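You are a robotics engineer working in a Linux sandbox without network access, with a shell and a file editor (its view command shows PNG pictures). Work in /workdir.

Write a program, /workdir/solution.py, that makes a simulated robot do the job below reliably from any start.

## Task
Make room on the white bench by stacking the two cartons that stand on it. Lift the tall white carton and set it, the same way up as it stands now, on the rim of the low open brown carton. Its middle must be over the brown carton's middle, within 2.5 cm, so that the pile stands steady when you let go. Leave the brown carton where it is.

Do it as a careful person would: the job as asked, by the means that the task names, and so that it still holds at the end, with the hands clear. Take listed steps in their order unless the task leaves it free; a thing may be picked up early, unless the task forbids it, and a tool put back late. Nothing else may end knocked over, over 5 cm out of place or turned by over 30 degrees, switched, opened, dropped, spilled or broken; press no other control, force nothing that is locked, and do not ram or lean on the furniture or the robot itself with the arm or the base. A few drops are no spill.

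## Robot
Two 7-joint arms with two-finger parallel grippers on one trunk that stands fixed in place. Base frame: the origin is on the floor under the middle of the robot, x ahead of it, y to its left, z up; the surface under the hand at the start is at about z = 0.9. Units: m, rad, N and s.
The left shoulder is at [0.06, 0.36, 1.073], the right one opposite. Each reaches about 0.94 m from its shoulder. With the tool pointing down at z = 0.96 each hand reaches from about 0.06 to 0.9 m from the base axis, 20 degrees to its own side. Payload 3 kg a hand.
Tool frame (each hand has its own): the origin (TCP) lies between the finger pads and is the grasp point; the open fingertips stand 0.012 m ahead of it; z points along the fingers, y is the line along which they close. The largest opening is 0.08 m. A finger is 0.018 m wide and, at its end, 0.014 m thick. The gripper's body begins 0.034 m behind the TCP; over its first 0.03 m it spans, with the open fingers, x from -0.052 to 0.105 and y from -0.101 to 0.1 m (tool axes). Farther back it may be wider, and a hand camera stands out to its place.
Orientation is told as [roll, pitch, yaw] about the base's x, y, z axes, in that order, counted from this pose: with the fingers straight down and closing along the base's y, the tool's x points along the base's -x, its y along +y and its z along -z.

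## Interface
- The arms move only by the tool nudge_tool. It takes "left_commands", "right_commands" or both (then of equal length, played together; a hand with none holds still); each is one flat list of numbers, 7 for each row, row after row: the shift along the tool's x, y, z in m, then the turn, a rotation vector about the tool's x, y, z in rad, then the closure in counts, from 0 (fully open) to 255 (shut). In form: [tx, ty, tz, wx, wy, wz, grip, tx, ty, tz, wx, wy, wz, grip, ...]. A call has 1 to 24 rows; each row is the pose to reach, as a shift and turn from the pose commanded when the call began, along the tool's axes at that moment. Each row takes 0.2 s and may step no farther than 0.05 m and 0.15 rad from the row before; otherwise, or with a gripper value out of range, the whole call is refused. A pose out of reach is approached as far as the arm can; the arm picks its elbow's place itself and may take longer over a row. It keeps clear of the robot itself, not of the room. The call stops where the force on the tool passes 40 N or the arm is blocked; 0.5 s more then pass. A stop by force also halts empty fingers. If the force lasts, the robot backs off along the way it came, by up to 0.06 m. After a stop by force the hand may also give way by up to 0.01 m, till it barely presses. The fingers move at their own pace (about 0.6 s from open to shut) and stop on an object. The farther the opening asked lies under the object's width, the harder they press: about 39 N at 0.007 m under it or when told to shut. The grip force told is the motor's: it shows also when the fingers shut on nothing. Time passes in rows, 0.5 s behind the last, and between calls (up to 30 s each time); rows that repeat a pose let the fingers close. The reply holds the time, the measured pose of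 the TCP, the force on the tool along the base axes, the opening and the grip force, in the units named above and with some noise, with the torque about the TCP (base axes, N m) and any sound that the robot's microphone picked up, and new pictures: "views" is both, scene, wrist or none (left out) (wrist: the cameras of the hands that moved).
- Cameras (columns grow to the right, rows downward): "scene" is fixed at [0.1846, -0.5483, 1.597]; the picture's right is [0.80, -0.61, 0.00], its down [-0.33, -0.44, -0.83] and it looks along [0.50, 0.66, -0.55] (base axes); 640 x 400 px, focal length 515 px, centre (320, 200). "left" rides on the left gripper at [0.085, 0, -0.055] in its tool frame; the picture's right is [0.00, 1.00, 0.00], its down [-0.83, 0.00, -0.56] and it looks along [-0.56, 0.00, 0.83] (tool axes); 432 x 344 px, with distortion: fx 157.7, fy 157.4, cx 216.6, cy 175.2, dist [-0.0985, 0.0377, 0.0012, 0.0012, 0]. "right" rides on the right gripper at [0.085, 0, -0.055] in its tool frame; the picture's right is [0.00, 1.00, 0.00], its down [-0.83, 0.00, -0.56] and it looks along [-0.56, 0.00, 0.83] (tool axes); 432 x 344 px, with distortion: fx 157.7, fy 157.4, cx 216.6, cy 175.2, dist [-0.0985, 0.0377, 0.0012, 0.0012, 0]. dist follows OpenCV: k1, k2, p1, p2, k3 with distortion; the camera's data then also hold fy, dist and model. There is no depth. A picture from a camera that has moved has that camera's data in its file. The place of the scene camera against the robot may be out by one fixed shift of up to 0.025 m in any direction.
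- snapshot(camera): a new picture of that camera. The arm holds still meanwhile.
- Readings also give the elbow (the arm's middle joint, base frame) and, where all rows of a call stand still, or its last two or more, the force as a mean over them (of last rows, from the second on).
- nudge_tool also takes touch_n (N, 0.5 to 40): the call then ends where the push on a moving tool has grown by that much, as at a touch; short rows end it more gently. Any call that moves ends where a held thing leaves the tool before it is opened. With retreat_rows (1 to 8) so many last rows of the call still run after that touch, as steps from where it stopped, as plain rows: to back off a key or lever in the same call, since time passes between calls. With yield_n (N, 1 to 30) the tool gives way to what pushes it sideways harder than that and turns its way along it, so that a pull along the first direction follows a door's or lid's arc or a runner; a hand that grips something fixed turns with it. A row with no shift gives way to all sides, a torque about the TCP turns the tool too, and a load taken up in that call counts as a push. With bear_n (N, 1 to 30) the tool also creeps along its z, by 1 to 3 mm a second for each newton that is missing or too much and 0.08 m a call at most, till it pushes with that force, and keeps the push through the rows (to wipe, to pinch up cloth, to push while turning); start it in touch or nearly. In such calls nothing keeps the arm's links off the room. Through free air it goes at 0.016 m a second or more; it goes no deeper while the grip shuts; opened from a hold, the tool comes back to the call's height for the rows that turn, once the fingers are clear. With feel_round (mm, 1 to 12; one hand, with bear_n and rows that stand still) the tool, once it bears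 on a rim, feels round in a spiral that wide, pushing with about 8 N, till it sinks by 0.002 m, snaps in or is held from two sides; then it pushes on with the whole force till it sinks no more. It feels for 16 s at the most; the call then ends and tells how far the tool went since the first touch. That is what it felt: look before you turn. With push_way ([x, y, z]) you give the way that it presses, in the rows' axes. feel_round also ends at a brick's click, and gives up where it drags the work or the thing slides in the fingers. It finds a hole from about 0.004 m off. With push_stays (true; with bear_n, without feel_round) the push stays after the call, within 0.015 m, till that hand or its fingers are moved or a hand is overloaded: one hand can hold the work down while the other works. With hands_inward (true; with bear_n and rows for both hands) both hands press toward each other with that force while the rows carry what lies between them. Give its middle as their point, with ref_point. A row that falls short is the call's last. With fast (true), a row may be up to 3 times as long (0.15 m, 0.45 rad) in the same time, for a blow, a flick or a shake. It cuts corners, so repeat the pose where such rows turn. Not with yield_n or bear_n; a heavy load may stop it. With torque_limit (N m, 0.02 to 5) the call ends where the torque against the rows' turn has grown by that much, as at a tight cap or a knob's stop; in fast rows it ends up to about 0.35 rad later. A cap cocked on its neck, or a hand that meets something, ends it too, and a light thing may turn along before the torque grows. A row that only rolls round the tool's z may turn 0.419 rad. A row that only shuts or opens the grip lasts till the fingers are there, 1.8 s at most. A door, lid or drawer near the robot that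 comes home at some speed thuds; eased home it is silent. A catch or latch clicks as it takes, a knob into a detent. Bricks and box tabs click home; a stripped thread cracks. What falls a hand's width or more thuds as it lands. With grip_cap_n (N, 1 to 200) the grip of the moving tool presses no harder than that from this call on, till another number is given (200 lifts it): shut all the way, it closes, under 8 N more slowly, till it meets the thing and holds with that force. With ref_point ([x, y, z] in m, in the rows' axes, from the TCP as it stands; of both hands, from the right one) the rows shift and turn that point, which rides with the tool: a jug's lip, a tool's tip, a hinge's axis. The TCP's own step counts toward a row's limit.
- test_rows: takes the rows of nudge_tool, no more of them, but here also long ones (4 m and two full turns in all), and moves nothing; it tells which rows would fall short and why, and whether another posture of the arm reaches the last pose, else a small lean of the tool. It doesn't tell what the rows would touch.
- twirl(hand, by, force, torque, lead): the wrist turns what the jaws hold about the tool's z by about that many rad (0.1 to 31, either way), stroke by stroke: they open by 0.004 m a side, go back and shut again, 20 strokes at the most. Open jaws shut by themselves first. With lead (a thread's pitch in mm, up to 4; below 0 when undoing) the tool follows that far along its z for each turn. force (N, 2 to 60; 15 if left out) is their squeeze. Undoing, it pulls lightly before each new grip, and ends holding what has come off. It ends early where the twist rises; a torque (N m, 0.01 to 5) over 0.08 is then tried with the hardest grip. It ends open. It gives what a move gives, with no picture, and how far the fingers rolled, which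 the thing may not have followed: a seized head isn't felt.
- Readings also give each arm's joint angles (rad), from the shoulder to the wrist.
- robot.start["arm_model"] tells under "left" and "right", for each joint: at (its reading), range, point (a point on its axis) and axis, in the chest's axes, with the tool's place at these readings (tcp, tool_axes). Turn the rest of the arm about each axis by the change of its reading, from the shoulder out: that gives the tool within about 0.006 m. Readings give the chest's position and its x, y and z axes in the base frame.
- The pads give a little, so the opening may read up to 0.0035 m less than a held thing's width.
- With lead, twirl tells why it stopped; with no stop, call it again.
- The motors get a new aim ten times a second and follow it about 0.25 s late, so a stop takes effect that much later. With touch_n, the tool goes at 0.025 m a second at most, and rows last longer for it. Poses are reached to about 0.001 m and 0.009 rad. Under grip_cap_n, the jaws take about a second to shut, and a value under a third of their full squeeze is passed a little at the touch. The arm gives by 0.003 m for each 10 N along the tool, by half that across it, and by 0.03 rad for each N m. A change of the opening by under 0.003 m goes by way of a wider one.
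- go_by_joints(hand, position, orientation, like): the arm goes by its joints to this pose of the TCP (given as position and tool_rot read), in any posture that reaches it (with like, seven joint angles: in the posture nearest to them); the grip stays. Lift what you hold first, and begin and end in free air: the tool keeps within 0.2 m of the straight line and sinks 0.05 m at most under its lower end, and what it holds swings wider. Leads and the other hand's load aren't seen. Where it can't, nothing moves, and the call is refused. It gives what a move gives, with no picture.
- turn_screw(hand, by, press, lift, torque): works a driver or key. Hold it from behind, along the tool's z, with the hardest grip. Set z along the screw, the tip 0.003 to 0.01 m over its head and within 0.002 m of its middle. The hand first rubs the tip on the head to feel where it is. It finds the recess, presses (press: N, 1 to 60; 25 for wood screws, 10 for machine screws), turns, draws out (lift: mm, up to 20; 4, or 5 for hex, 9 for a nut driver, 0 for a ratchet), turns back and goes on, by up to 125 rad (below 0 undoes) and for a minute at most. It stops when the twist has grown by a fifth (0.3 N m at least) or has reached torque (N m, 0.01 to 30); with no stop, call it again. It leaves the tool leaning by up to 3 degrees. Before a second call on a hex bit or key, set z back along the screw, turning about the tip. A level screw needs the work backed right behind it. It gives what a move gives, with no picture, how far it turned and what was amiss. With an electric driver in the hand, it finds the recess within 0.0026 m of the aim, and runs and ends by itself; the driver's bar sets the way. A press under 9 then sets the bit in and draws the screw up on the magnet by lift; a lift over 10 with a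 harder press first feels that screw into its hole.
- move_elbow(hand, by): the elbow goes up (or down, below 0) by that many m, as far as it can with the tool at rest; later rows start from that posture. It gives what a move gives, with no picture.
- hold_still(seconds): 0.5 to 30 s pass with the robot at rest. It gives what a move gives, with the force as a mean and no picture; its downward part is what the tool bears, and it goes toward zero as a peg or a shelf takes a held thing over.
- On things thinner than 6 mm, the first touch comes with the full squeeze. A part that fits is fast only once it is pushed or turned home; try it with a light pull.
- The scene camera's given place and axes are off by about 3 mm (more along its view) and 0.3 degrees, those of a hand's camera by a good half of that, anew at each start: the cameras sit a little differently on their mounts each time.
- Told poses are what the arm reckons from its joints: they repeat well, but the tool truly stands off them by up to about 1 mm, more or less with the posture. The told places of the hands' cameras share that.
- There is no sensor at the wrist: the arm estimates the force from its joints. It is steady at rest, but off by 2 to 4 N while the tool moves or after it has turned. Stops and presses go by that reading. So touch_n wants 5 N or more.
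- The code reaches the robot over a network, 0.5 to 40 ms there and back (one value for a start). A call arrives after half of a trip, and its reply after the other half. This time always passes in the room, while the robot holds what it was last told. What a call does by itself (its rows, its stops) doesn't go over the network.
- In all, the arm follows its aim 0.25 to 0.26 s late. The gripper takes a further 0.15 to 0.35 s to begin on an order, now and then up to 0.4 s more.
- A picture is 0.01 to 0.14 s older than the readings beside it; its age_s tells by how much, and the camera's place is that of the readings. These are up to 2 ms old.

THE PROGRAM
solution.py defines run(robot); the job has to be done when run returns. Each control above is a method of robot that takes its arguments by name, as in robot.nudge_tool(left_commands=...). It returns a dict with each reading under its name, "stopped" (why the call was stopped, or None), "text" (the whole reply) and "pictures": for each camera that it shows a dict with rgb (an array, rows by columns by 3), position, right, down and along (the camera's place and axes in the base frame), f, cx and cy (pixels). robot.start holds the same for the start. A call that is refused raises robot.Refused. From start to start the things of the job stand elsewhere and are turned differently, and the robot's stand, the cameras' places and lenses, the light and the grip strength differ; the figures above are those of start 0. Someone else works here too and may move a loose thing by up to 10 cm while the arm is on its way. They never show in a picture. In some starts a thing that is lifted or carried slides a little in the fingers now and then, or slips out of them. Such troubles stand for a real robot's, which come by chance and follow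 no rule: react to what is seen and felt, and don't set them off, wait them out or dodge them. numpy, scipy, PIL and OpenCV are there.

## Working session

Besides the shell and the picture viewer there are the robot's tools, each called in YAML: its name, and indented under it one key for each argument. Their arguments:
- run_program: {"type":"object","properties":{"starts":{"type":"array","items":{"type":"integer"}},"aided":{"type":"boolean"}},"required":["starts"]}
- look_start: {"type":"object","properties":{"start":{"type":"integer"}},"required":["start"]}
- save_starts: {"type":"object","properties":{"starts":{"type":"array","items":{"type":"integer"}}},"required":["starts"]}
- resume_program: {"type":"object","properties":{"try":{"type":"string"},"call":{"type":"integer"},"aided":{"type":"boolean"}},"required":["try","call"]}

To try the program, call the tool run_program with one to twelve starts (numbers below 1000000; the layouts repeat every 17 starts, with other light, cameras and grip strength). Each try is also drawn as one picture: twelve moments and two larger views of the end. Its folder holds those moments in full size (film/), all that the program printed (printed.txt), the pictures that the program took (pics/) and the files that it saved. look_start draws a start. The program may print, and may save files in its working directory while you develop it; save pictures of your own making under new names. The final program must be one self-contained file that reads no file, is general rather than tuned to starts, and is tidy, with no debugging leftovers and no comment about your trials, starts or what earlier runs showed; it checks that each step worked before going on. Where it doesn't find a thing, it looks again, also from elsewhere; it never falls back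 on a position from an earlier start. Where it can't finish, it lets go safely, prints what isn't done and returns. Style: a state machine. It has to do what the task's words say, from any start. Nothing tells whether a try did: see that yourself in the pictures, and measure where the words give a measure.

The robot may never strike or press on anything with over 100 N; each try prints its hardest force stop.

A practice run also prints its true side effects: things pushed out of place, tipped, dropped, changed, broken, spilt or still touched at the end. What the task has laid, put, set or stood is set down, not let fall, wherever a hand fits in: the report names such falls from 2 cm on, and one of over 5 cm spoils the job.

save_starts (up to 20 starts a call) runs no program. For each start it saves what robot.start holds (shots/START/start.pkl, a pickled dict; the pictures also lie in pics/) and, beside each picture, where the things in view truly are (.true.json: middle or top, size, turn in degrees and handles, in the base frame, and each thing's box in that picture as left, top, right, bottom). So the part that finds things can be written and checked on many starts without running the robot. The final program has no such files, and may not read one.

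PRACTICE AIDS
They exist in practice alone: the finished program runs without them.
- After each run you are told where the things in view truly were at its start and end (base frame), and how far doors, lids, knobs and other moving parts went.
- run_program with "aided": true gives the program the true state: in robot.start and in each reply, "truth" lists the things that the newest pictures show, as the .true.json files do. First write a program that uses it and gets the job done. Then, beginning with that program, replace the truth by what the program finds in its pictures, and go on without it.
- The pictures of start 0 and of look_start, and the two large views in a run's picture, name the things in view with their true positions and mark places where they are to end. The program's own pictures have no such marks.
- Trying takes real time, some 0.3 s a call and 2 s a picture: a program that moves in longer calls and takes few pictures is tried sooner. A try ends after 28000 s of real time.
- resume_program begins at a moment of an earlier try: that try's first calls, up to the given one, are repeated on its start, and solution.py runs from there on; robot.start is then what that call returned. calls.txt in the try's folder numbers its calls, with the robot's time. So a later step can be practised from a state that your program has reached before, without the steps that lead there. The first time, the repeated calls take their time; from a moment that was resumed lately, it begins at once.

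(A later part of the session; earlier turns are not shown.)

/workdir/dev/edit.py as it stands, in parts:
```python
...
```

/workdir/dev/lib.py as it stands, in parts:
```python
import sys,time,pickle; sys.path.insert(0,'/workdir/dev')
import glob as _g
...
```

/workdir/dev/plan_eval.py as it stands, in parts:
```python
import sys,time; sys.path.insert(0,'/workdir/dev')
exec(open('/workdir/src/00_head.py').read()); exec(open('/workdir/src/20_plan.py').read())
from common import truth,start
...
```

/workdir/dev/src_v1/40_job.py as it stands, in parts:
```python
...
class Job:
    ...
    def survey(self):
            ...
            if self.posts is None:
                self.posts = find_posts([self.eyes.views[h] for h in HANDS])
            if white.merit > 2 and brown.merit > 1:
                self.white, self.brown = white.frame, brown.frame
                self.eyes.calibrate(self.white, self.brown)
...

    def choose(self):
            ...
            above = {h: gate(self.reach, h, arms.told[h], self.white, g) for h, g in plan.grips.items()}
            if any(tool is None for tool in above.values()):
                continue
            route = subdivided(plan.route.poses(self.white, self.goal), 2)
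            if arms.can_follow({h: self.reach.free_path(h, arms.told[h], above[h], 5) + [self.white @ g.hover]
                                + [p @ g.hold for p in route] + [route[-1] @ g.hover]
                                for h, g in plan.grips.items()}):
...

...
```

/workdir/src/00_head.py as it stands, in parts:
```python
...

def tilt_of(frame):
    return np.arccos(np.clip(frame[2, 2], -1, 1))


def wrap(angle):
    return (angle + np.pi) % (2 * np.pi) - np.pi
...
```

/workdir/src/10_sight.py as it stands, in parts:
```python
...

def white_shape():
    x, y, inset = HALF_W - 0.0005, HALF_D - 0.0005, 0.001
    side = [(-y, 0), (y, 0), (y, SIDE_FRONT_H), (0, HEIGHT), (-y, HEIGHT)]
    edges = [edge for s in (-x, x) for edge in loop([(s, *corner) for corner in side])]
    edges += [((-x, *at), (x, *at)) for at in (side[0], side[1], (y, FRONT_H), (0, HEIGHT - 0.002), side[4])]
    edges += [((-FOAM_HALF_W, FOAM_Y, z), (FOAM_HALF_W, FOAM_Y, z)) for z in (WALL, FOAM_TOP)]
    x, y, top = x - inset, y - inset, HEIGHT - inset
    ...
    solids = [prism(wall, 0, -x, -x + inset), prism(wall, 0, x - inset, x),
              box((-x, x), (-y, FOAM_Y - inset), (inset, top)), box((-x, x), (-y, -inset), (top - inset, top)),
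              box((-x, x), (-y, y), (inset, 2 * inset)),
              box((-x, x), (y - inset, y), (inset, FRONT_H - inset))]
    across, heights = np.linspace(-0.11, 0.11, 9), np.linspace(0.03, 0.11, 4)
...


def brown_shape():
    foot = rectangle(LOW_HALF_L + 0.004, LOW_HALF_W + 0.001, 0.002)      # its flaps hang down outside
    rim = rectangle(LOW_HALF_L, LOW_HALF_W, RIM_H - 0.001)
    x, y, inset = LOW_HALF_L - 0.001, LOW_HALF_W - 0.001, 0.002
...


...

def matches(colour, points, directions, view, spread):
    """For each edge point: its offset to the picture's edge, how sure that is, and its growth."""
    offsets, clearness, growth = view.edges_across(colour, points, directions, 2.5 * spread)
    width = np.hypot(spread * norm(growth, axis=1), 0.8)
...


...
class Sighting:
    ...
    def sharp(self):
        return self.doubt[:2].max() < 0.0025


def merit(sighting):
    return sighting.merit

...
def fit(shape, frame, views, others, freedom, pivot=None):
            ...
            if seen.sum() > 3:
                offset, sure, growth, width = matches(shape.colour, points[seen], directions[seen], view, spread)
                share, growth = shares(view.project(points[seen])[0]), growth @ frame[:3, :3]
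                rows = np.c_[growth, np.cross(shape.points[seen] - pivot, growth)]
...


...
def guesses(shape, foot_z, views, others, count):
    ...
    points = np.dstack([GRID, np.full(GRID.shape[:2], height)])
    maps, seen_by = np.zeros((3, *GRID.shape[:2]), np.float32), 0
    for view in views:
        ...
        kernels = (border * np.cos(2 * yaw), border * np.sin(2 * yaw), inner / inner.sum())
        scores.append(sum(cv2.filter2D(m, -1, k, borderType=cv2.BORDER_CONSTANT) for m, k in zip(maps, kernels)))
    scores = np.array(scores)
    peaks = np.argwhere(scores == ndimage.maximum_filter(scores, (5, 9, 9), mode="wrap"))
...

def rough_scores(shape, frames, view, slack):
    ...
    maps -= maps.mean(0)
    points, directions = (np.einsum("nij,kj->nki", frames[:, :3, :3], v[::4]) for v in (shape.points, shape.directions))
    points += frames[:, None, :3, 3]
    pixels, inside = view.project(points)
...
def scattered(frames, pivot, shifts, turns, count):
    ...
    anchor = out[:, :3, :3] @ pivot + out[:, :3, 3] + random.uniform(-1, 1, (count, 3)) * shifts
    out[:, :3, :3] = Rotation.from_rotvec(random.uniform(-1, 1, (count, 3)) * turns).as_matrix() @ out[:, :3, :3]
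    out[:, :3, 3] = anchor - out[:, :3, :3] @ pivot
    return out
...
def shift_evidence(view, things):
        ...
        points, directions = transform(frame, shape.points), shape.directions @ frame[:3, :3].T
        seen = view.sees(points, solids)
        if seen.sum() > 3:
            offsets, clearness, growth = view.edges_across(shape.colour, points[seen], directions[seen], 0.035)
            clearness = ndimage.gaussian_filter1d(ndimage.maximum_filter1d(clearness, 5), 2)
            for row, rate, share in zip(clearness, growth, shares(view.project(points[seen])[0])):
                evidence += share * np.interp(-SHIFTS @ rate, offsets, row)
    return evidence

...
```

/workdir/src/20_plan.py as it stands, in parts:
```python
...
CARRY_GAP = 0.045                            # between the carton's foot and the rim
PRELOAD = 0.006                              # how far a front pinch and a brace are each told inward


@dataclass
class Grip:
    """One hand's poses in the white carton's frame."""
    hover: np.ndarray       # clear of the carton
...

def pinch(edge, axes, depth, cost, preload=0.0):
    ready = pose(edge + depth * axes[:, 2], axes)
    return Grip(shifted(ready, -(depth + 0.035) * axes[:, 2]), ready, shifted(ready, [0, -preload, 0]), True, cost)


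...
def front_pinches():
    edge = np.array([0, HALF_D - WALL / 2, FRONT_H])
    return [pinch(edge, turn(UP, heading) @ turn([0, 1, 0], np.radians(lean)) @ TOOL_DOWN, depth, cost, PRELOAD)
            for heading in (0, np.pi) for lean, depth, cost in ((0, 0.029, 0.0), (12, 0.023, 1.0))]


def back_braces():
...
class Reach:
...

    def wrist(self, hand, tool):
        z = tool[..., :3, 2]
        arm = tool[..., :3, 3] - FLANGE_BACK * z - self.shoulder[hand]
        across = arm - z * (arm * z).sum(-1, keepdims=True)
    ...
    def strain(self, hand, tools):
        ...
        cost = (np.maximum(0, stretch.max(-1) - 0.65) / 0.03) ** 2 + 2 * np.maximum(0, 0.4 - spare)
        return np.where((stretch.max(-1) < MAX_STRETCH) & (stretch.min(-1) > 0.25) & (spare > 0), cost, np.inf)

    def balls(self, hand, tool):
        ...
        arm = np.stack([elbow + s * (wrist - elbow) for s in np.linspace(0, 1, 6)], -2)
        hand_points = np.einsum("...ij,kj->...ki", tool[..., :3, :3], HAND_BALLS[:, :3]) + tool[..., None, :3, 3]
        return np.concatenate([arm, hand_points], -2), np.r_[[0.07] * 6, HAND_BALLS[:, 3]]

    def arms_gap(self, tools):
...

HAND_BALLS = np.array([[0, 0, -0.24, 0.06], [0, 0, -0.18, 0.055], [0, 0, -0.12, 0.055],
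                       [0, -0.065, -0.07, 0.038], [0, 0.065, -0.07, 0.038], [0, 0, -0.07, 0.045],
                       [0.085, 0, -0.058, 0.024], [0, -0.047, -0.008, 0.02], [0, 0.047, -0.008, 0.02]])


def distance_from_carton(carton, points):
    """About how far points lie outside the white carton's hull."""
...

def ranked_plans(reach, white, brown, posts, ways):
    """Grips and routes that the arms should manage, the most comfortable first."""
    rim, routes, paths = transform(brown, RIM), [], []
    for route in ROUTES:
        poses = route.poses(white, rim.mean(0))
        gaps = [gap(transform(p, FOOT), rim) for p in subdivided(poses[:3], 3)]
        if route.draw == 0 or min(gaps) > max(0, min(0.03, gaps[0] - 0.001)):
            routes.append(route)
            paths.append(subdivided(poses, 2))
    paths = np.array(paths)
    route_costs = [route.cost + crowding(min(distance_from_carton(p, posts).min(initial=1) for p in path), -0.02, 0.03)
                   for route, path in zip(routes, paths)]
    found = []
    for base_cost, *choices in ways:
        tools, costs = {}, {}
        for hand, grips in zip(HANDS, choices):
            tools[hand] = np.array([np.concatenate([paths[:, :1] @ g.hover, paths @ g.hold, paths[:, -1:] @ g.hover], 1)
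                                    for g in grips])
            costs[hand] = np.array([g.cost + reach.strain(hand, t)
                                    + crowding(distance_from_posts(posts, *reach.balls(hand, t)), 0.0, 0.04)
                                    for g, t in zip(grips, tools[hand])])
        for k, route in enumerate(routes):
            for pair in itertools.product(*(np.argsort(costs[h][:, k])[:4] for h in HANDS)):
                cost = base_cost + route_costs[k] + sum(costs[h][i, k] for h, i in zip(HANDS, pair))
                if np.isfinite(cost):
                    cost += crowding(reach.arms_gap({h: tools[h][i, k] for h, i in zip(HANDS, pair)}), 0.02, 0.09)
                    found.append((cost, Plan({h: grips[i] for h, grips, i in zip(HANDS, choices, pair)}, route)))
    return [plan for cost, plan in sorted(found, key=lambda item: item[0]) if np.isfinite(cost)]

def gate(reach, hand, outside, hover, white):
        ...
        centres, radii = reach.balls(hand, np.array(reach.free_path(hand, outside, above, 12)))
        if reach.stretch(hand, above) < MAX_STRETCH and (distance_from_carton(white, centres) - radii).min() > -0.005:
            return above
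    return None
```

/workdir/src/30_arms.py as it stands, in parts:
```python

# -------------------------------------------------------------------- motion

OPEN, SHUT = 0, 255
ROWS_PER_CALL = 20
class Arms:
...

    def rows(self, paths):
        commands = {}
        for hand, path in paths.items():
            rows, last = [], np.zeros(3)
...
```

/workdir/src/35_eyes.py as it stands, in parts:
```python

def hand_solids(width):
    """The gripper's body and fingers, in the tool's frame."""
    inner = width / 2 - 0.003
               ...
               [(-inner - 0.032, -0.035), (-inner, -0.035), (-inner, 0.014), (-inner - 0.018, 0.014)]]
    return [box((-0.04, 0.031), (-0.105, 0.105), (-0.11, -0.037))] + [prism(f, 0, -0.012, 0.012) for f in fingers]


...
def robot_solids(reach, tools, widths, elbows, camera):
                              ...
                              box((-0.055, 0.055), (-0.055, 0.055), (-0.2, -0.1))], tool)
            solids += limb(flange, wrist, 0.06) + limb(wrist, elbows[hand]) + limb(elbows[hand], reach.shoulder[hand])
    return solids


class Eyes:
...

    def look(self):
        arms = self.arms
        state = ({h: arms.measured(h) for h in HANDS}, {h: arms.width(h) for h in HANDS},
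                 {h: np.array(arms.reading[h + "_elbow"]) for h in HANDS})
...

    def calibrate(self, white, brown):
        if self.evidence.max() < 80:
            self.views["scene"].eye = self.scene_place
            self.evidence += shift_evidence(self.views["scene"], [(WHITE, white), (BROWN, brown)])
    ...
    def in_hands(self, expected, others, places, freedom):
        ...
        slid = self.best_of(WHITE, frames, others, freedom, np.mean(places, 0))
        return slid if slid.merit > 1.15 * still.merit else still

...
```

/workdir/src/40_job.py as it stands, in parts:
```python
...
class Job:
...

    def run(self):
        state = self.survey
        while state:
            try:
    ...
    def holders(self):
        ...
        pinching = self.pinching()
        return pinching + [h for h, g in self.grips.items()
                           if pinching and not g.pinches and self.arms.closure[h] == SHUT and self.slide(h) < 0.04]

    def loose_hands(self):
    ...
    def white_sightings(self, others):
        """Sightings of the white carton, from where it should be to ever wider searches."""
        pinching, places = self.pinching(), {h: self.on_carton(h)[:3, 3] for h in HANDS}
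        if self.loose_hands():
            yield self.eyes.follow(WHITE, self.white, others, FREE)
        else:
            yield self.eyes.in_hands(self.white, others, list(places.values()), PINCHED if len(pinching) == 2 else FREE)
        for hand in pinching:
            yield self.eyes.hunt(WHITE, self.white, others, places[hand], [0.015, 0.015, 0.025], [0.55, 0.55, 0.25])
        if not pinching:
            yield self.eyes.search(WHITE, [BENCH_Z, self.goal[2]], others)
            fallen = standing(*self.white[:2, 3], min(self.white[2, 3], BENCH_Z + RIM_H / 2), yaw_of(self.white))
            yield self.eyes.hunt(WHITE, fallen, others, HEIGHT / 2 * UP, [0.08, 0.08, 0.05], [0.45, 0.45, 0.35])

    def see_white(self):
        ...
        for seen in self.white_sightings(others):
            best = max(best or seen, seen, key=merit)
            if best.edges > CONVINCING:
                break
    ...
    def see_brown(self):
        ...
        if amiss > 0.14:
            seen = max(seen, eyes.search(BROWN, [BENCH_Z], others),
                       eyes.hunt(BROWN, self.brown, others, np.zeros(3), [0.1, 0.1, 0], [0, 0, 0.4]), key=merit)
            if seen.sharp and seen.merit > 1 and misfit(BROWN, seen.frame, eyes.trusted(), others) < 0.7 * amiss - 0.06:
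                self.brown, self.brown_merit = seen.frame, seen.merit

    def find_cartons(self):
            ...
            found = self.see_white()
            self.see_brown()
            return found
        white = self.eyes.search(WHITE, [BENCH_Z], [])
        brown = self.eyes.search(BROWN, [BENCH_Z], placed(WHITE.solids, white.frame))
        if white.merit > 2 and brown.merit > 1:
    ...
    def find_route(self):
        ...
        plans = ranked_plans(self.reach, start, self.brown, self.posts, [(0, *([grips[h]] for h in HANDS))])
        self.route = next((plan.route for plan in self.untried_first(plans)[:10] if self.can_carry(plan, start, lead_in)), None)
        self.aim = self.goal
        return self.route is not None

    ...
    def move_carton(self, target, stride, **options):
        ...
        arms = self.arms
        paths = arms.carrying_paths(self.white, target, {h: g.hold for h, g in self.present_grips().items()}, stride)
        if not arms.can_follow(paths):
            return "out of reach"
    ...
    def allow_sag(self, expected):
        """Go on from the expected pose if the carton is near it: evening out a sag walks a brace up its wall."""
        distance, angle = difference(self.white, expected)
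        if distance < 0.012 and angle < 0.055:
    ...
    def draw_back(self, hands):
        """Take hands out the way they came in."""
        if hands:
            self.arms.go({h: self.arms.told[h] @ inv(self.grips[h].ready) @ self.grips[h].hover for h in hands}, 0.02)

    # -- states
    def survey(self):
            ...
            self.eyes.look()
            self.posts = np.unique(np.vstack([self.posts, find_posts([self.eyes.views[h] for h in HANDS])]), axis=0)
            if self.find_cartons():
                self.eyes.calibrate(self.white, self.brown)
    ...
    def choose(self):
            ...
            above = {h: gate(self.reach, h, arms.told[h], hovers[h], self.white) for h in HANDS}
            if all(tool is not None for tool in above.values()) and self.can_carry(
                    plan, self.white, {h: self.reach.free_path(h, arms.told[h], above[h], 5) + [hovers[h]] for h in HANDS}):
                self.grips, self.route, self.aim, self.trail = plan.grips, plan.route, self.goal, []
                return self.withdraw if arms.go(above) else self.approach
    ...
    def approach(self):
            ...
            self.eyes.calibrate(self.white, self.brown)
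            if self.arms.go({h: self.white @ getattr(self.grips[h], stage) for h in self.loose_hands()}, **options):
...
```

```bash
cd /workdir; cat dev/sum.py; cat dev/slides.py; cat dev/inject.py; ls runs/017_start66 | head -20
```

```text
import sys,glob,re
for d in sorted(glob.glob(f'/workdir/runs/{sys.argv[1]}_start*'),key=lambda d:int(d.split('start')[-1])):
    try: L=open(d+'/log.txt').read().split('\n')
    except Exception as e: print(d,e); continue
    st=[l.split(' ->')[0] for l in L if ' -> ' in l]
    seq=[]
    for s in st:
        if seq and seq[-1][0]==s: seq[-1][1]+=1
        else: seq.append([s,1])
    txt=' '.join(s[:4]+(str(n) if n>1 else '') for s,n in seq)
    txt=re.sub(r'^surv choo appr grip carr\d+ lowe rele with surv insp$','plain',txt)
    plan=[re.sub(r'.*-> \w+ ','',l).strip() for l in L if l.startswith('choose')]
    sl=[max(map(int,re.findall(r': (-?\d+)',l))) for l in L if l.startswith('carry')]
    W=[l for l in L if 'follow white' in l]; e=[float(re.search(r' e(\d\.\d+)',l)[1]) for l in W]
    B=[l for l in L if 'follow brown' in l]
    print(d.split('_')[-1],txt,'|',plan[:1],'slide',max(sl,default=0),'e>=%.2f'%min(e,default=0),'hunts',sum('hunt' in l for l in L),'short',sum(' test ' in l for l in L),'lastB',re.search(r'e\d.*',B[-1])[0] if B else '',L[-2])
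import sys,glob,re
for pat in sys.argv[1:]:
  for d in sorted(glob.glob(f'/workdir/runs/{pat}_start*'),key=lambda d:int(d.split('start')[-1])):
    L=open(d+'/log.txt').read().split('\n'); out=[]; f=''; t=''
    for l in L:
        m=re.match(r'\s*#\d+ t(\S+) nudge (\[.*?\]) (\S+) (\[.*?\]) (\S+)',l)
        if m: F=[eval(m[2]),eval(m[4])]; W=[float(m[3]),float(m[5])]; t=m[1]
        if l.startswith('choose'): way=re.search(r'way(\d)',l); way=int(way[1]) if way else -1; out.append(re.sub(r'.*-> \w+ ','',l).strip()+':')
        if re.match('(grip|carry|lower) ->',l):
            s=list(map(int,re.findall(r': (-?\d+)',l)))
            if way>=2:
                b=1 if way==2 else 0
                out.append('%d/%d(%d)'%(s[1-b],s[b],round((F[b][0]**2+F[b][1]**2)**.5)))
            else: out.append('%d/%d'%tuple(s))
    print(d.split('/')[-1],*out)

# ---- fault injection, practice only
_CASES={0.643:('drop',2,None),0.600:('drop',4,None),0.459:('drop',5,'right'),0.510:('drop',6,'left'),0.575:('white',),0.572:('brown',)}
_st={'n':0,'done':False}
def _case(s):
    w=s.robot.known['narrow parts carton']['centre'][0]
    return _st.setdefault('case',_CASES.get(round(w,3),('none',)))
_carry,_survey=Job.carry,Job.survey
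def _c(s):
    c=_case(s)
    if c[0]=='drop' and _st['n']==c[1] and not _st['done']:
        _st['done']=True; h=c[2] or s.pinching()[0]; old=s.arms.reading; _log('INJECT open',h)
        s.arms.set_fingers({h:215}); s.arms.set_fingers({h:SHUT}); s.arms.reading=old
    _st['n']+=1
    return _carry(s)
def _s(s):
    r=_survey(s); c=_case(s)
    if not _st['done'] and c[0] in('white','brown'):
        _st['done']=True; _log('INJECT',c[0])
        if c[0]=='white': s.white=shifted(s.white,[-.05,-.07,0])@standing(0,0,0,.2)
        else: s.brown=shifted(s.brown,[.05,-.04,0])
    return r
_c.__name__='carry';_s.__name__='survey';Job.carry,Job.survey=_c,_s
calls.txt
film
film.png
log.txt
pics
printed.txt
rec.pkl
solution.py
```

```bash
cd /workdir; cp -r src dev/src_before_tidy; cat > /tmp/e1.py <<'EOF'
import sys; sys.path.insert(0,'/workdir/dev')
from edit import sub
sub('src/40_job.py',
("""            best = max(best or seen, seen, key=merit)
""","""            if best is None or seen.clearly_beats(best):
                best = seen
"""),
("""        self.see_brown()
        self.allow_sag(expected)
        if self.goal_moved():
""","""        if self.origin is None:
            self.allow_sag(expected)
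        elif difference(self.white, self.origin)[0] < 0.02:
            self.white = self.origin            # it still stands flat; the views from before the grip were better
        else:
            return self.rescue
        self.see_brown()
        if self.goal_moved():
"""))
sub('src/35_eyes.py',("return slid if slid.merit > 1.15 * still.merit else still","return slid if slid.clearly_beats(still) else still"))
sub('src/10_sight.py',("""        return self.doubt[:2].max() < 0.0025
""","""        return self.doubt[:2].max() < 0.0025

    def clearly_beats(self, other):
        return self.merit > other.merit + 0.15 * abs(other.merit)
"""))
EOF
python3 /tmp/e1.py; awk 'length>110{print FILENAME":"FNR": "length}' src/*.py
```

```text
src/10_sight.py:64: 111
src/10_sight.py:250: 113
src/10_sight.py:289: 113
src/10_sight.py:308: 120
src/10_sight.py:322: 113
src/10_sight.py:353: 111
src/20_plan.py:32: 115
src/20_plan.py:49: 112
src/20_plan.py:111: 111
src/20_plan.py:122: 113
src/20_plan.py:212: 119
src/20_plan.py:218: 120
src/20_plan.py:227: 114
src/20_plan.py:228: 113
src/20_plan.py:238: 118
src/35_eyes.py:8: 114
src/35_eyes.py:26: 118
src/40_job.py:82: 115
src/40_job.py:98: 120
src/40_job.py:100: 116
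src/40_job.py:103: 113
src/40_job.py:104: 112
src/40_job.py:131: 112
src/40_job.py:132: 120
src/40_job.py:165: 128
src/40_job.py:186: 117
src/40_job.py:201: 113
src/40_job.py:209: 118
src/40_job.py:218: 116
src/40_job.py:235: 124
src/40_job.py:250: 116
src/40_job.py:265: 116
src/40_job.py:275: 114
src/40_job.py:345: 113
src/40_job.py:349: 126
```

```bash
cd /workdir; cat > /tmp/e2.py <<'EOF'
import sys; sys.path.insert(0,'/workdir/dev')
from edit import sub
sub('src/10_sight.py',
("""    edges += [((-x, *at), (x, *at)) for at in (side[0], side[1], (y, FRONT_H), (0, HEIGHT - 0.002), side[4])]
""","""    edges += [((-x, *at), (x, *at)) for at in (*side[:2], (y, FRONT_H), (0, HEIGHT - 0.002), side[4])]
"""),
("""              box((-x, x), (-y, FOAM_Y - inset), (inset, top)), box((-x, x), (-y, -inset), (top - inset, top)),
""","""              box((-x, x), (-y, FOAM_Y - inset), (inset, top)),
              box((-x, x), (-y, -inset), (top - inset, top)),
"""),
("""                offset, sure, growth, width = matches(shape.colour, points[seen], directions[seen], view, spread)
""","""                offset, sure, growth, width = matches(view, shape, points[seen], directions[seen], spread)
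"""),
("def matches(colour, points, directions, view, spread):","def matches(view, shape, points, directions, spread):"),
("view.edges_across(colour, points, directions, 2.5 * spread)","view.edges_across(shape.colour, points, directions, 2.5 * spread)"),
("""        scores.append(sum(cv2.filter2D(m, -1, k, borderType=cv2.BORDER_CONSTANT) for m, k in zip(maps, kernels)))
""","""        scores.append(sum(cv2.filter2D(evidence, -1, kernel, borderType=cv2.BORDER_CONSTANT)
                          for evidence, kernel in zip(maps, kernels)))
"""),
("""    points, directions = (np.einsum("nij,kj->nki", frames[:, :3, :3], v[::4]) for v in (shape.points, shape.directions))
""","""    points, directions = (np.einsum("nij,kj->nki", frames[:, :3, :3], vectors[::4])
                          for vectors in (shape.points, shape.directions))
"""),
("""    out[:, :3, :3] = Rotation.from_rotvec(random.uniform(-1, 1, (count, 3)) * turns).as_matrix() @ out[:, :3, :3]
""","""    spins = Rotation.from_rotvec(random.uniform(-1, 1, (count, 3)) * turns).as_matrix()
    out[:, :3, :3] = spins @ out[:, :3, :3]
"""),
("""        seen = view.sees(points, solids)
        if seen.sum() > 3:
            offsets, clearness, growth = view.edges_across(shape.colour, points[seen], directions[seen], 0.035)
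            clearness = ndimage.gaussian_filter1d(ndimage.maximum_filter1d(clearness, 5), 2)
            for row, rate, share in zip(clearness, growth, shares(view.project(points[seen])[0])):
""","""        seen = view.sees(points, solids)
        points, directions = points[seen], directions[seen]
        if len(points) > 3:
            offsets, clearness, growth = view.edges_across(shape.colour, points, directions, 0.035)
            clearness = ndimage.gaussian_filter1d(ndimage.maximum_filter1d(clearness, 5), 2)
            for row, rate, share in zip(clearness, growth, shares(view.project(points)[0])):
"""))
sub('src/20_plan.py',
("""    return Grip(shifted(ready, -(depth + 0.035) * axes[:, 2]), ready, shifted(ready, [0, -preload, 0]), True, cost)
""","""    hover = shifted(ready, -(depth + 0.035) * axes[:, 2])
    return Grip(hover, ready, shifted(ready, [0, -preload, 0]), True, cost)
"""),
("""    return [pinch(edge, turn(UP, heading) @ turn([0, 1, 0], np.radians(lean)) @ TOOL_DOWN, depth, cost, PRELOAD)
            for heading in (0, np.pi) for lean, depth, cost in ((0, 0.029, 0.0), (12, 0.023, 1.0))]
""","""    return [pinch(edge, turn(UP, heading) @ turn([0, 1, 0], np.radians(lean)) @ TOOL_DOWN,
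                  depth, cost, PRELOAD)
            for heading in (0, np.pi) for lean, depth, cost in ((0, 0.029, 0.0), (12, 0.023, 1.0))]
"""),
("""        return np.where((stretch.max(-1) < MAX_STRETCH) & (stretch.min(-1) > 0.25) & (spare > 0), cost, np.inf)
""","""        reachable = (stretch.max(-1) < MAX_STRETCH) & (stretch.min(-1) > 0.25) & (spare > 0)
        return np.where(reachable, cost, np.inf)
"""),
("""        hand_points = np.einsum("...ij,kj->...ki", tool[..., :3, :3], HAND_BALLS[:, :3]) + tool[..., None, :3, 3]
        return np.concatenate([arm, hand_points], -2), np.r_[[0.07] * 6, HAND_BALLS[:, 3]]
""","""        gripper = np.einsum("...ij,kj->...ki", tool[..., :3, :3], HAND_BALLS[:, :3]) + tool[..., None, :3, 3]
        return np.concatenate([arm, gripper], -2), np.r_[[0.07] * 6, HAND_BALLS[:, 3]]
"""),
("""HAND_BALLS = np.array([[0, 0, -0.24, 0.06], [0, 0, -0.18, 0.055], [0, 0, -0.12, 0.055],
                       [0, -0.065, -0.07, 0.038], [0, 0.065, -0.07, 0.038], [0, 0, -0.07, 0.045],
                       [0.085, 0, -0.058, 0.024], [0, -0.047, -0.008, 0.02], [0, 0.047, -0.008, 0.02]])


""",""),
("""PRELOAD = 0.006                              # how far a front pinch and a brace are each told inward
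""","""PRELOAD = 0.006                              # how far a front pinch and a brace are each told inward
# The hand as balls in the tool's frame: x, y, z, radius.
HAND_BALLS = np.array([[0, 0, -0.24, 0.06], [0, 0, -0.18, 0.055], [0, 0, -0.12, 0.055],
                       [0, -0.065, -0.07, 0.038], [0, 0.065, -0.07, 0.038], [0, 0, -0.07, 0.045],
                       [0.085, 0, -0.058, 0.024], [0, -0.047, -0.008, 0.02], [0, 0.047, -0.008, 0.02]])
"""),
("""def ranked_plans(reach, white, brown, posts, ways):
    \"\"\"Grips and routes that the arms should manage, the most comfortable first.\"\"\"
    rim, routes, paths = transform(brown, RIM), [], []
    for route in ROUTES:
        poses = route.poses(white, rim.mean(0))
        gaps = [gap(transform(p, FOOT), rim) for p in subdivided(poses[:3], 3)]
        if route.draw == 0 or min(gaps) > max(0, min(0.03, gaps[0] - 0.001)):
            routes.append(route)
            paths.append(subdivided(poses, 2))
    paths = np.array(paths)
    route_costs = [route.cost + crowding(min(distance_from_carton(p, posts).min(initial=1) for p in path), -0.02, 0.03)
                   for route, path in zip(routes, paths)]
    found = []
    for base_cost, *choices in ways:
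        tools, costs = {}, {}
        for hand, grips in zip(HANDS, choices):
            tools[hand] = np.array([np.concatenate([paths[:, :1] @ g.hover, paths @ g.hold, paths[:, -1:] @ g.hover], 1)
                                    for g in grips])
            costs[hand] = np.array([g.cost + reach.strain(hand, t)
                                    + crowding(distance_from_posts(posts, *reach.balls(hand, t)), 0.0, 0.04)
                                    for g, t in zip(grips, tools[hand])])
        for k, route in enumerate(routes):
            for pair in itertools.product(*(np.argsort(costs[h][:, k])[:4] for h in HANDS)):
                cost = base_cost + route_costs[k] + sum(costs[h][i, k] for h, i in zip(HANDS, pair))
                if np.isfinite(cost):
                    cost += crowding(reach.arms_gap({h: tools[h][i, k] for h, i in zip(HANDS, pair)}), 0.02, 0.09)
                    found.append((cost, Plan({h: grips[i] for h, grips, i in zip(HANDS, choices, pair)}, route)))
""","""def clear_routes(white, brown, posts):
    \"\"\"The routes that keep the white carton off the brown one, with their poses and their costs.\"\"\"
    rim, routes, paths, costs = transform(brown, RIM), [], [], []
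    for route in ROUTES:
        poses = route.poses(white, rim.mean(0))
        gaps = [gap(transform(p, FOOT), rim) for p in subdivided(poses[:3], 3)]
        if route.draw == 0 or min(gaps) > max(0, min(0.03, gaps[0] - 0.001)):
            routes.append(route)
            paths.append(subdivided(poses, 2))
            room = min(distance_from_carton(p, posts).min(initial=1) for p in paths[-1])
            costs.append(route.cost + crowding(room, -0.02, 0.03))
    return routes, np.array(paths), costs


def ranked_plans(reach, white, brown, posts, ways):
    \"\"\"Grips and routes that the arms should manage, the most comfortable first.\"\"\"
    routes, paths, route_costs = clear_routes(white, brown, posts)
    found = []
    for base_cost, *choices in ways:
        tools, costs = {}, {}
        for hand, grips in zip(HANDS, choices):
            tools[hand] = np.array([np.hstack([paths[:, :1] @ g.hover, paths @ g.hold, paths[:, -1:] @ g.hover])
                                    for g in grips])
            costs[hand] = np.array([g.cost + reach.strain(hand, t)
                                    + crowding(distance_from_posts(posts, *reach.balls(hand, t)), 0.0, 0.04)
                                    for g, t in zip(grips, tools[hand])])
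        for k, route in enumerate(routes):
            for pair in itertools.product(*(np.argsort(costs[h][:, k])[:4] for h in HANDS)):
                cost = base_cost + route_costs[k] + sum(costs[h][i, k] for h, i in zip(HANDS, pair))
                if np.isfinite(cost):
                    room = reach.arms_gap({h: tools[h][i, k] for h, i in zip(HANDS, pair)})
                    plan = Plan({h: grips[i] for h, grips, i in zip(HANDS, choices, pair)}, route)
                    found.append((cost + crowding(room, 0.02, 0.09), plan))
"""),
("""        if reach.stretch(hand, above) < MAX_STRETCH and (distance_from_carton(white, centres) - radii).min() > -0.005:
""","""        room = (distance_from_carton(white, centres) - radii).min()
        if reach.stretch(hand, above) < MAX_STRETCH and room > -0.005:
"""))
sub('src/35_eyes.py',
("""
def hand_solids(width):""","""

# ------------------------------------------------------------------- cameras

def hand_solids(width):"""),
("""    return [box((-0.04, 0.031), (-0.105, 0.105), (-0.11, -0.037))] + [prism(f, 0, -0.012, 0.012) for f in fingers]
""","""    body = box((-0.04, 0.031), (-0.105, 0.105), (-0.11, -0.037))
    return [body] + [prism(finger, 0, -0.012, 0.012) for finger in fingers]
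"""),
("""            solids += limb(flange, wrist, 0.06) + limb(wrist, elbows[hand]) + limb(elbows[hand], reach.shoulder[hand])
""","""            solids += limb(flange, wrist, 0.06) + limb(wrist, elbows[hand])
            solids += limb(elbows[hand], reach.shoulder[hand])
"""))
sub('src/30_arms.py',("""
# -------------------------------------------------------------------- motion""","""

# -------------------------------------------------------------------- motion"""))
sub('src/40_job.py',
("""        return pinching + [h for h, g in self.grips.items()
                           if pinching and not g.pinches and self.arms.closure[h] == SHUT and self.slide(h) < 0.04]
""","""        bracing = [h for h, g in self.grips.items()
                   if not g.pinches and self.arms.closure[h] == SHUT and self.slide(h) < 0.04]
        return pinching + bracing if pinching else []
"""),
("""        pinching, places = self.pinching(), {h: self.on_carton(h)[:3, 3] for h in HANDS}
        if self.loose_hands():
            yield self.eyes.follow(WHITE, self.white, others, FREE)
        else:
            yield self.eyes.in_hands(self.white, others, list(places.values()), PINCHED if len(pinching) == 2 else FREE)
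        for hand in pinching:
            yield self.eyes.hunt(WHITE, self.white, others, places[hand], [0.015, 0.015, 0.025], [0.55, 0.55, 0.25])
        if not pinching:
            yield self.eyes.search(WHITE, [BENCH_Z, self.goal[2]], others)
            fallen = standing(*self.white[:2, 3], min(self.white[2, 3], BENCH_Z + RIM_H / 2), yaw_of(self.white))
            yield self.eyes.hunt(WHITE, fallen, others, HEIGHT / 2 * UP, [0.08, 0.08, 0.05], [0.45, 0.45, 0.35])
""","""        eyes, white, pinching = self.eyes, self.white, self.pinching()
        places = {h: self.on_carton(h)[:3, 3] for h in HANDS}
        if self.loose_hands():
            yield eyes.follow(WHITE, white, others, FREE)
        else:
            yield eyes.in_hands(white, others, list(places.values()), PINCHED if len(pinching) == 2 else FREE)
        for hand in pinching:
            yield eyes.hunt(WHITE, white, others, places[hand], [0.015, 0.015, 0.025], [0.55, 0.55, 0.25])
        if not pinching:
            yield eyes.search(WHITE, [BENCH_Z, self.goal[2]], others)
            fallen = standing(*white[:2, 3], min(white[2, 3], BENCH_Z + RIM_H / 2), yaw_of(white))
            yield eyes.hunt(WHITE, fallen, others, HEIGHT / 2 * UP, [0.08, 0.08, 0.05], [0.45, 0.45, 0.35])
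"""),
("""            seen = max(seen, eyes.search(BROWN, [BENCH_Z], others),
                       eyes.hunt(BROWN, self.brown, others, np.zeros(3), [0.1, 0.1, 0], [0, 0, 0.4]), key=merit)
            if seen.sharp and seen.merit > 1 and misfit(BROWN, seen.frame, eyes.trusted(), others) < 0.7 * amiss - 0.06:
                self.brown, self.brown_merit = seen.frame, seen.merit
""","""            nearby = eyes.hunt(BROWN, self.brown, others, np.zeros(3), [0.1, 0.1, 0], [0, 0, 0.4])
            seen = max(seen, eyes.search(BROWN, [BENCH_Z], others), nearby, key=merit)
            fits_better = misfit(BROWN, seen.frame, eyes.trusted(), others) < 0.7 * amiss - 0.06
            if seen.sharp and seen.merit > 1 and fits_better:
                self.brown, self.brown_merit = seen.frame, seen.merit
"""),
("""        self.route = next((plan.route for plan in self.untried_first(plans)[:10] if self.can_carry(plan, start, lead_in)), None)
        self.aim = self.goal
""","""        possible = (plan for plan in self.untried_first(plans)[:10] if self.can_carry(plan, start, lead_in))
        self.route, self.aim = next((plan.route for plan in possible), None), self.goal
"""),
("""        paths = arms.carrying_paths(self.white, target, {h: g.hold for h, g in self.present_grips().items()}, stride)
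""","""        holds = {h: g.hold for h, g in self.present_grips().items()}
        paths = arms.carrying_paths(self.white, target, holds, stride)
"""),
("""        \"\"\"Go on from the expected pose if the carton is near it: evening out a sag walks a brace up its wall.\"\"\"
""","""        \"\"\"Keep the expected pose if the carton is near it: evening out a sag walks a brace up its wall.\"\"\"
"""),
("""        if hands:
            self.arms.go({h: self.arms.told[h] @ inv(self.grips[h].ready) @ self.grips[h].hover for h in hands}, 0.02)
""","""        ways_out = {h: inv(self.grips[h].ready) @ self.grips[h].hover for h in hands}
        if ways_out:
            self.arms.go({h: self.arms.told[h] @ way for h, way in ways_out.items()}, 0.02)
"""),
("""            self.posts = np.unique(np.vstack([self.posts, find_posts([self.eyes.views[h] for h in HANDS])]), axis=0)
""","""            posts = find_posts([self.eyes.views[h] for h in HANDS])
            self.posts = np.unique(np.vstack([self.posts, posts]), axis=0)
"""),
("""            if all(tool is not None for tool in above.values()) and self.can_carry(
                    plan, self.white, {h: self.reach.free_path(h, arms.told[h], above[h], 5) + [hovers[h]] for h in HANDS}):
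""","""            if any(tool is None for tool in above.values()):
                continue
            lead_in = {h: self.reach.free_path(h, arms.told[h], above[h], 5) + [hovers[h]] for h in HANDS}
            if self.can_carry(plan, self.white, lead_in):
"""),
("""            if self.arms.go({h: self.white @ getattr(self.grips[h], stage) for h in self.loose_hands()}, **options):
""","""            targets = {h: self.white @ getattr(self.grips[h], stage) for h in self.loose_hands()}
            if self.arms.go(targets, **options):
"""),
("""            idle = arms.force(brace)
            arms.go({h: self.white @ g.hold for h, g in {**self.present_grips(), brace: self.grips[brace]}.items()},
                    0.005)
""","""            idle, grips = arms.force(brace), {**self.present_grips(), brace: self.grips[brace]}
            arms.go({h: self.white @ g.hold for h, g in grips.items()}, 0.005)
"""),
("""            self.white = self.origin            # it still stands flat; the views from before the grip were better
""","""            self.white = self.origin        # it still stands flat, and the hands now hide much of it
"""),
("""        tool = standing(*self.goal, np.arctan2(y, x)) @ pose([-0.33, 0, 0.11], turn([0, -1, 0], 0.5) @ TOOL_DOWN)
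        home = arms.told[hand]
""","""        facing, home = standing(*self.goal, np.arctan2(y, x)), arms.told[hand]
        tool = facing @ pose([-0.33, 0, 0.11], turn([0, -1, 0], 0.5) @ TOOL_DOWN)
"""),
("""        room = min((distance_from_carton(self.white, centres) - radii).min(), distance_from_posts(self.posts, centres, radii))
""","""        room = min((distance_from_carton(self.white, centres) - radii).min(),
                   distance_from_posts(self.posts, centres, radii))
"""))
EOF
python3 /tmp/e2.py; awk 'length>112{print FILENAME":"FNR": "length}' src/*.py; ./build.sh final
cat > dev/unused.py <<'EOF'
import ast,re,sys,collections
src=open('/workdir/solution.py').read(); tree=ast.parse(src)
names=collections.Counter()
for n in ast.walk(tree):
    if isinstance(n,ast.Name) and isinstance(n.ctx,ast.Load): names[n.id]+=1
    if isinstance(n,ast.Attribute) and isinstance(n.ctx,ast.Load): names[n.attr]+=1
for n in ast.walk(tree):
    if isinstance(n,(ast.FunctionDef,ast.ClassDef)) and not names[n.name]: print('unused def',n.name)
    if isinstance(n,ast.Attribute) and isinstance(n.ctx,ast.Store) and not names[n.attr]: print('unused attr',n.attr)
    if isinstance(n,(ast.Import,ast.ImportFrom)):
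        for a in n.names:
            if not names[a.asname or a.name]: print('unused import',a.name)
for n in tree.body:
    if isinstance(n,ast.Assign):
        for t in ast.walk(n.targets[0]):
            if isinstance(t,ast.Name) and not names[t.id]: print('unused const',t.id)
for f in ast.walk(tree):
    if isinstance(f,ast.FunctionDef):
        loads={n.id for n in ast.walk(f) if isinstance(n,ast.Name) and isinstance(n.ctx,ast.Load)}
        st={n.id for n in ast.walk(f) if isinstance(n,ast.Name) and isinstance(n.ctx,ast.Store)}|{a.arg for a in f.args.args}
        u=st-loads-{'_','self'}
        if u: print('unused local',f.name,u)
        if not ast.get_docstring(f) and len(f.body)>2 and f.name!='__init__': print('  no doc',f.name)
EOF
python3 dev/unused.py
```

```text
1330 solution.py
unused def tilt_of
unused def __init__
unused def __init__
unused def __init__
unused def __init__
unused def __init__
unused def __init__
  no doc white_shape
  no doc brown_shape
unused local guesses {'seen_by'}
  no doc pinch
  no doc run
  no doc wrist
  no doc rows
  no doc look
```

```bash
cd /workdir; cat > /tmp/e3.py <<'EOF'
import sys; sys.path.insert(0,'/workdir/dev')
from edit import sub
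sub('src/00_head.py',("""def tilt_of(frame):
    return np.arccos(np.clip(frame[2, 2], -1, 1))


""",""))
sub('src/10_sight.py',("maps, seen_by = np.zeros((3, *GRID.shape[:2]), np.float32), 0","maps = np.zeros((3, *GRID.shape[:2]), np.float32)"),
("def white_shape():\n","def white_shape():\n    \"\"\"Low at the front, roofed over its back half, with a black block under the roof.\"\"\"\n"),
("def brown_shape():\n","def brown_shape():\n    \"\"\"An open tray.\"\"\"\n"))
sub('src/20_plan.py',("def pinch(edge, axes, depth, cost, preload=0.0):\n","def pinch(edge, axes, depth, cost, preload=0.0):\n    \"\"\"A pinch that reaches over a point of a wall's edge by that depth.\"\"\"\n"),
("    def wrist(self, hand, tool):\n","    def wrist(self, hand, tool):\n        \"\"\"Where the wrist's centre lies for a pose of the tool.\"\"\"\n"))
sub('src/30_arms.py',("    def rows(self, paths):\n","    def rows(self, paths):\n        \"\"\"The commands of nudge_tool for paths of poses.\"\"\"\n"))
sub('src/35_eyes.py',("    def look(self):\n","    def look(self):\n        \"\"\"Take a picture with each camera.\"\"\"\n"),
("    def calibrate(self, white, brown):\n","    def calibrate(self, white, brown):\n        \"\"\"Gather evidence on the scene camera's shift from cartons of known pose.\"\"\"\n"))
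sub('src/40_job.py',("""    def run(self):
        state = self.survey""","""    def run(self):
        \"\"\"Step from state to state; after a refused call, let go safely and end.\"\"\"
        state = self.survey"""))
EOF
python3 /tmp/e3.py; grep -n tilt_of src/* dev/harness.py dev/inject.py; ./build.sh
```

```text
1394 solution.py
```

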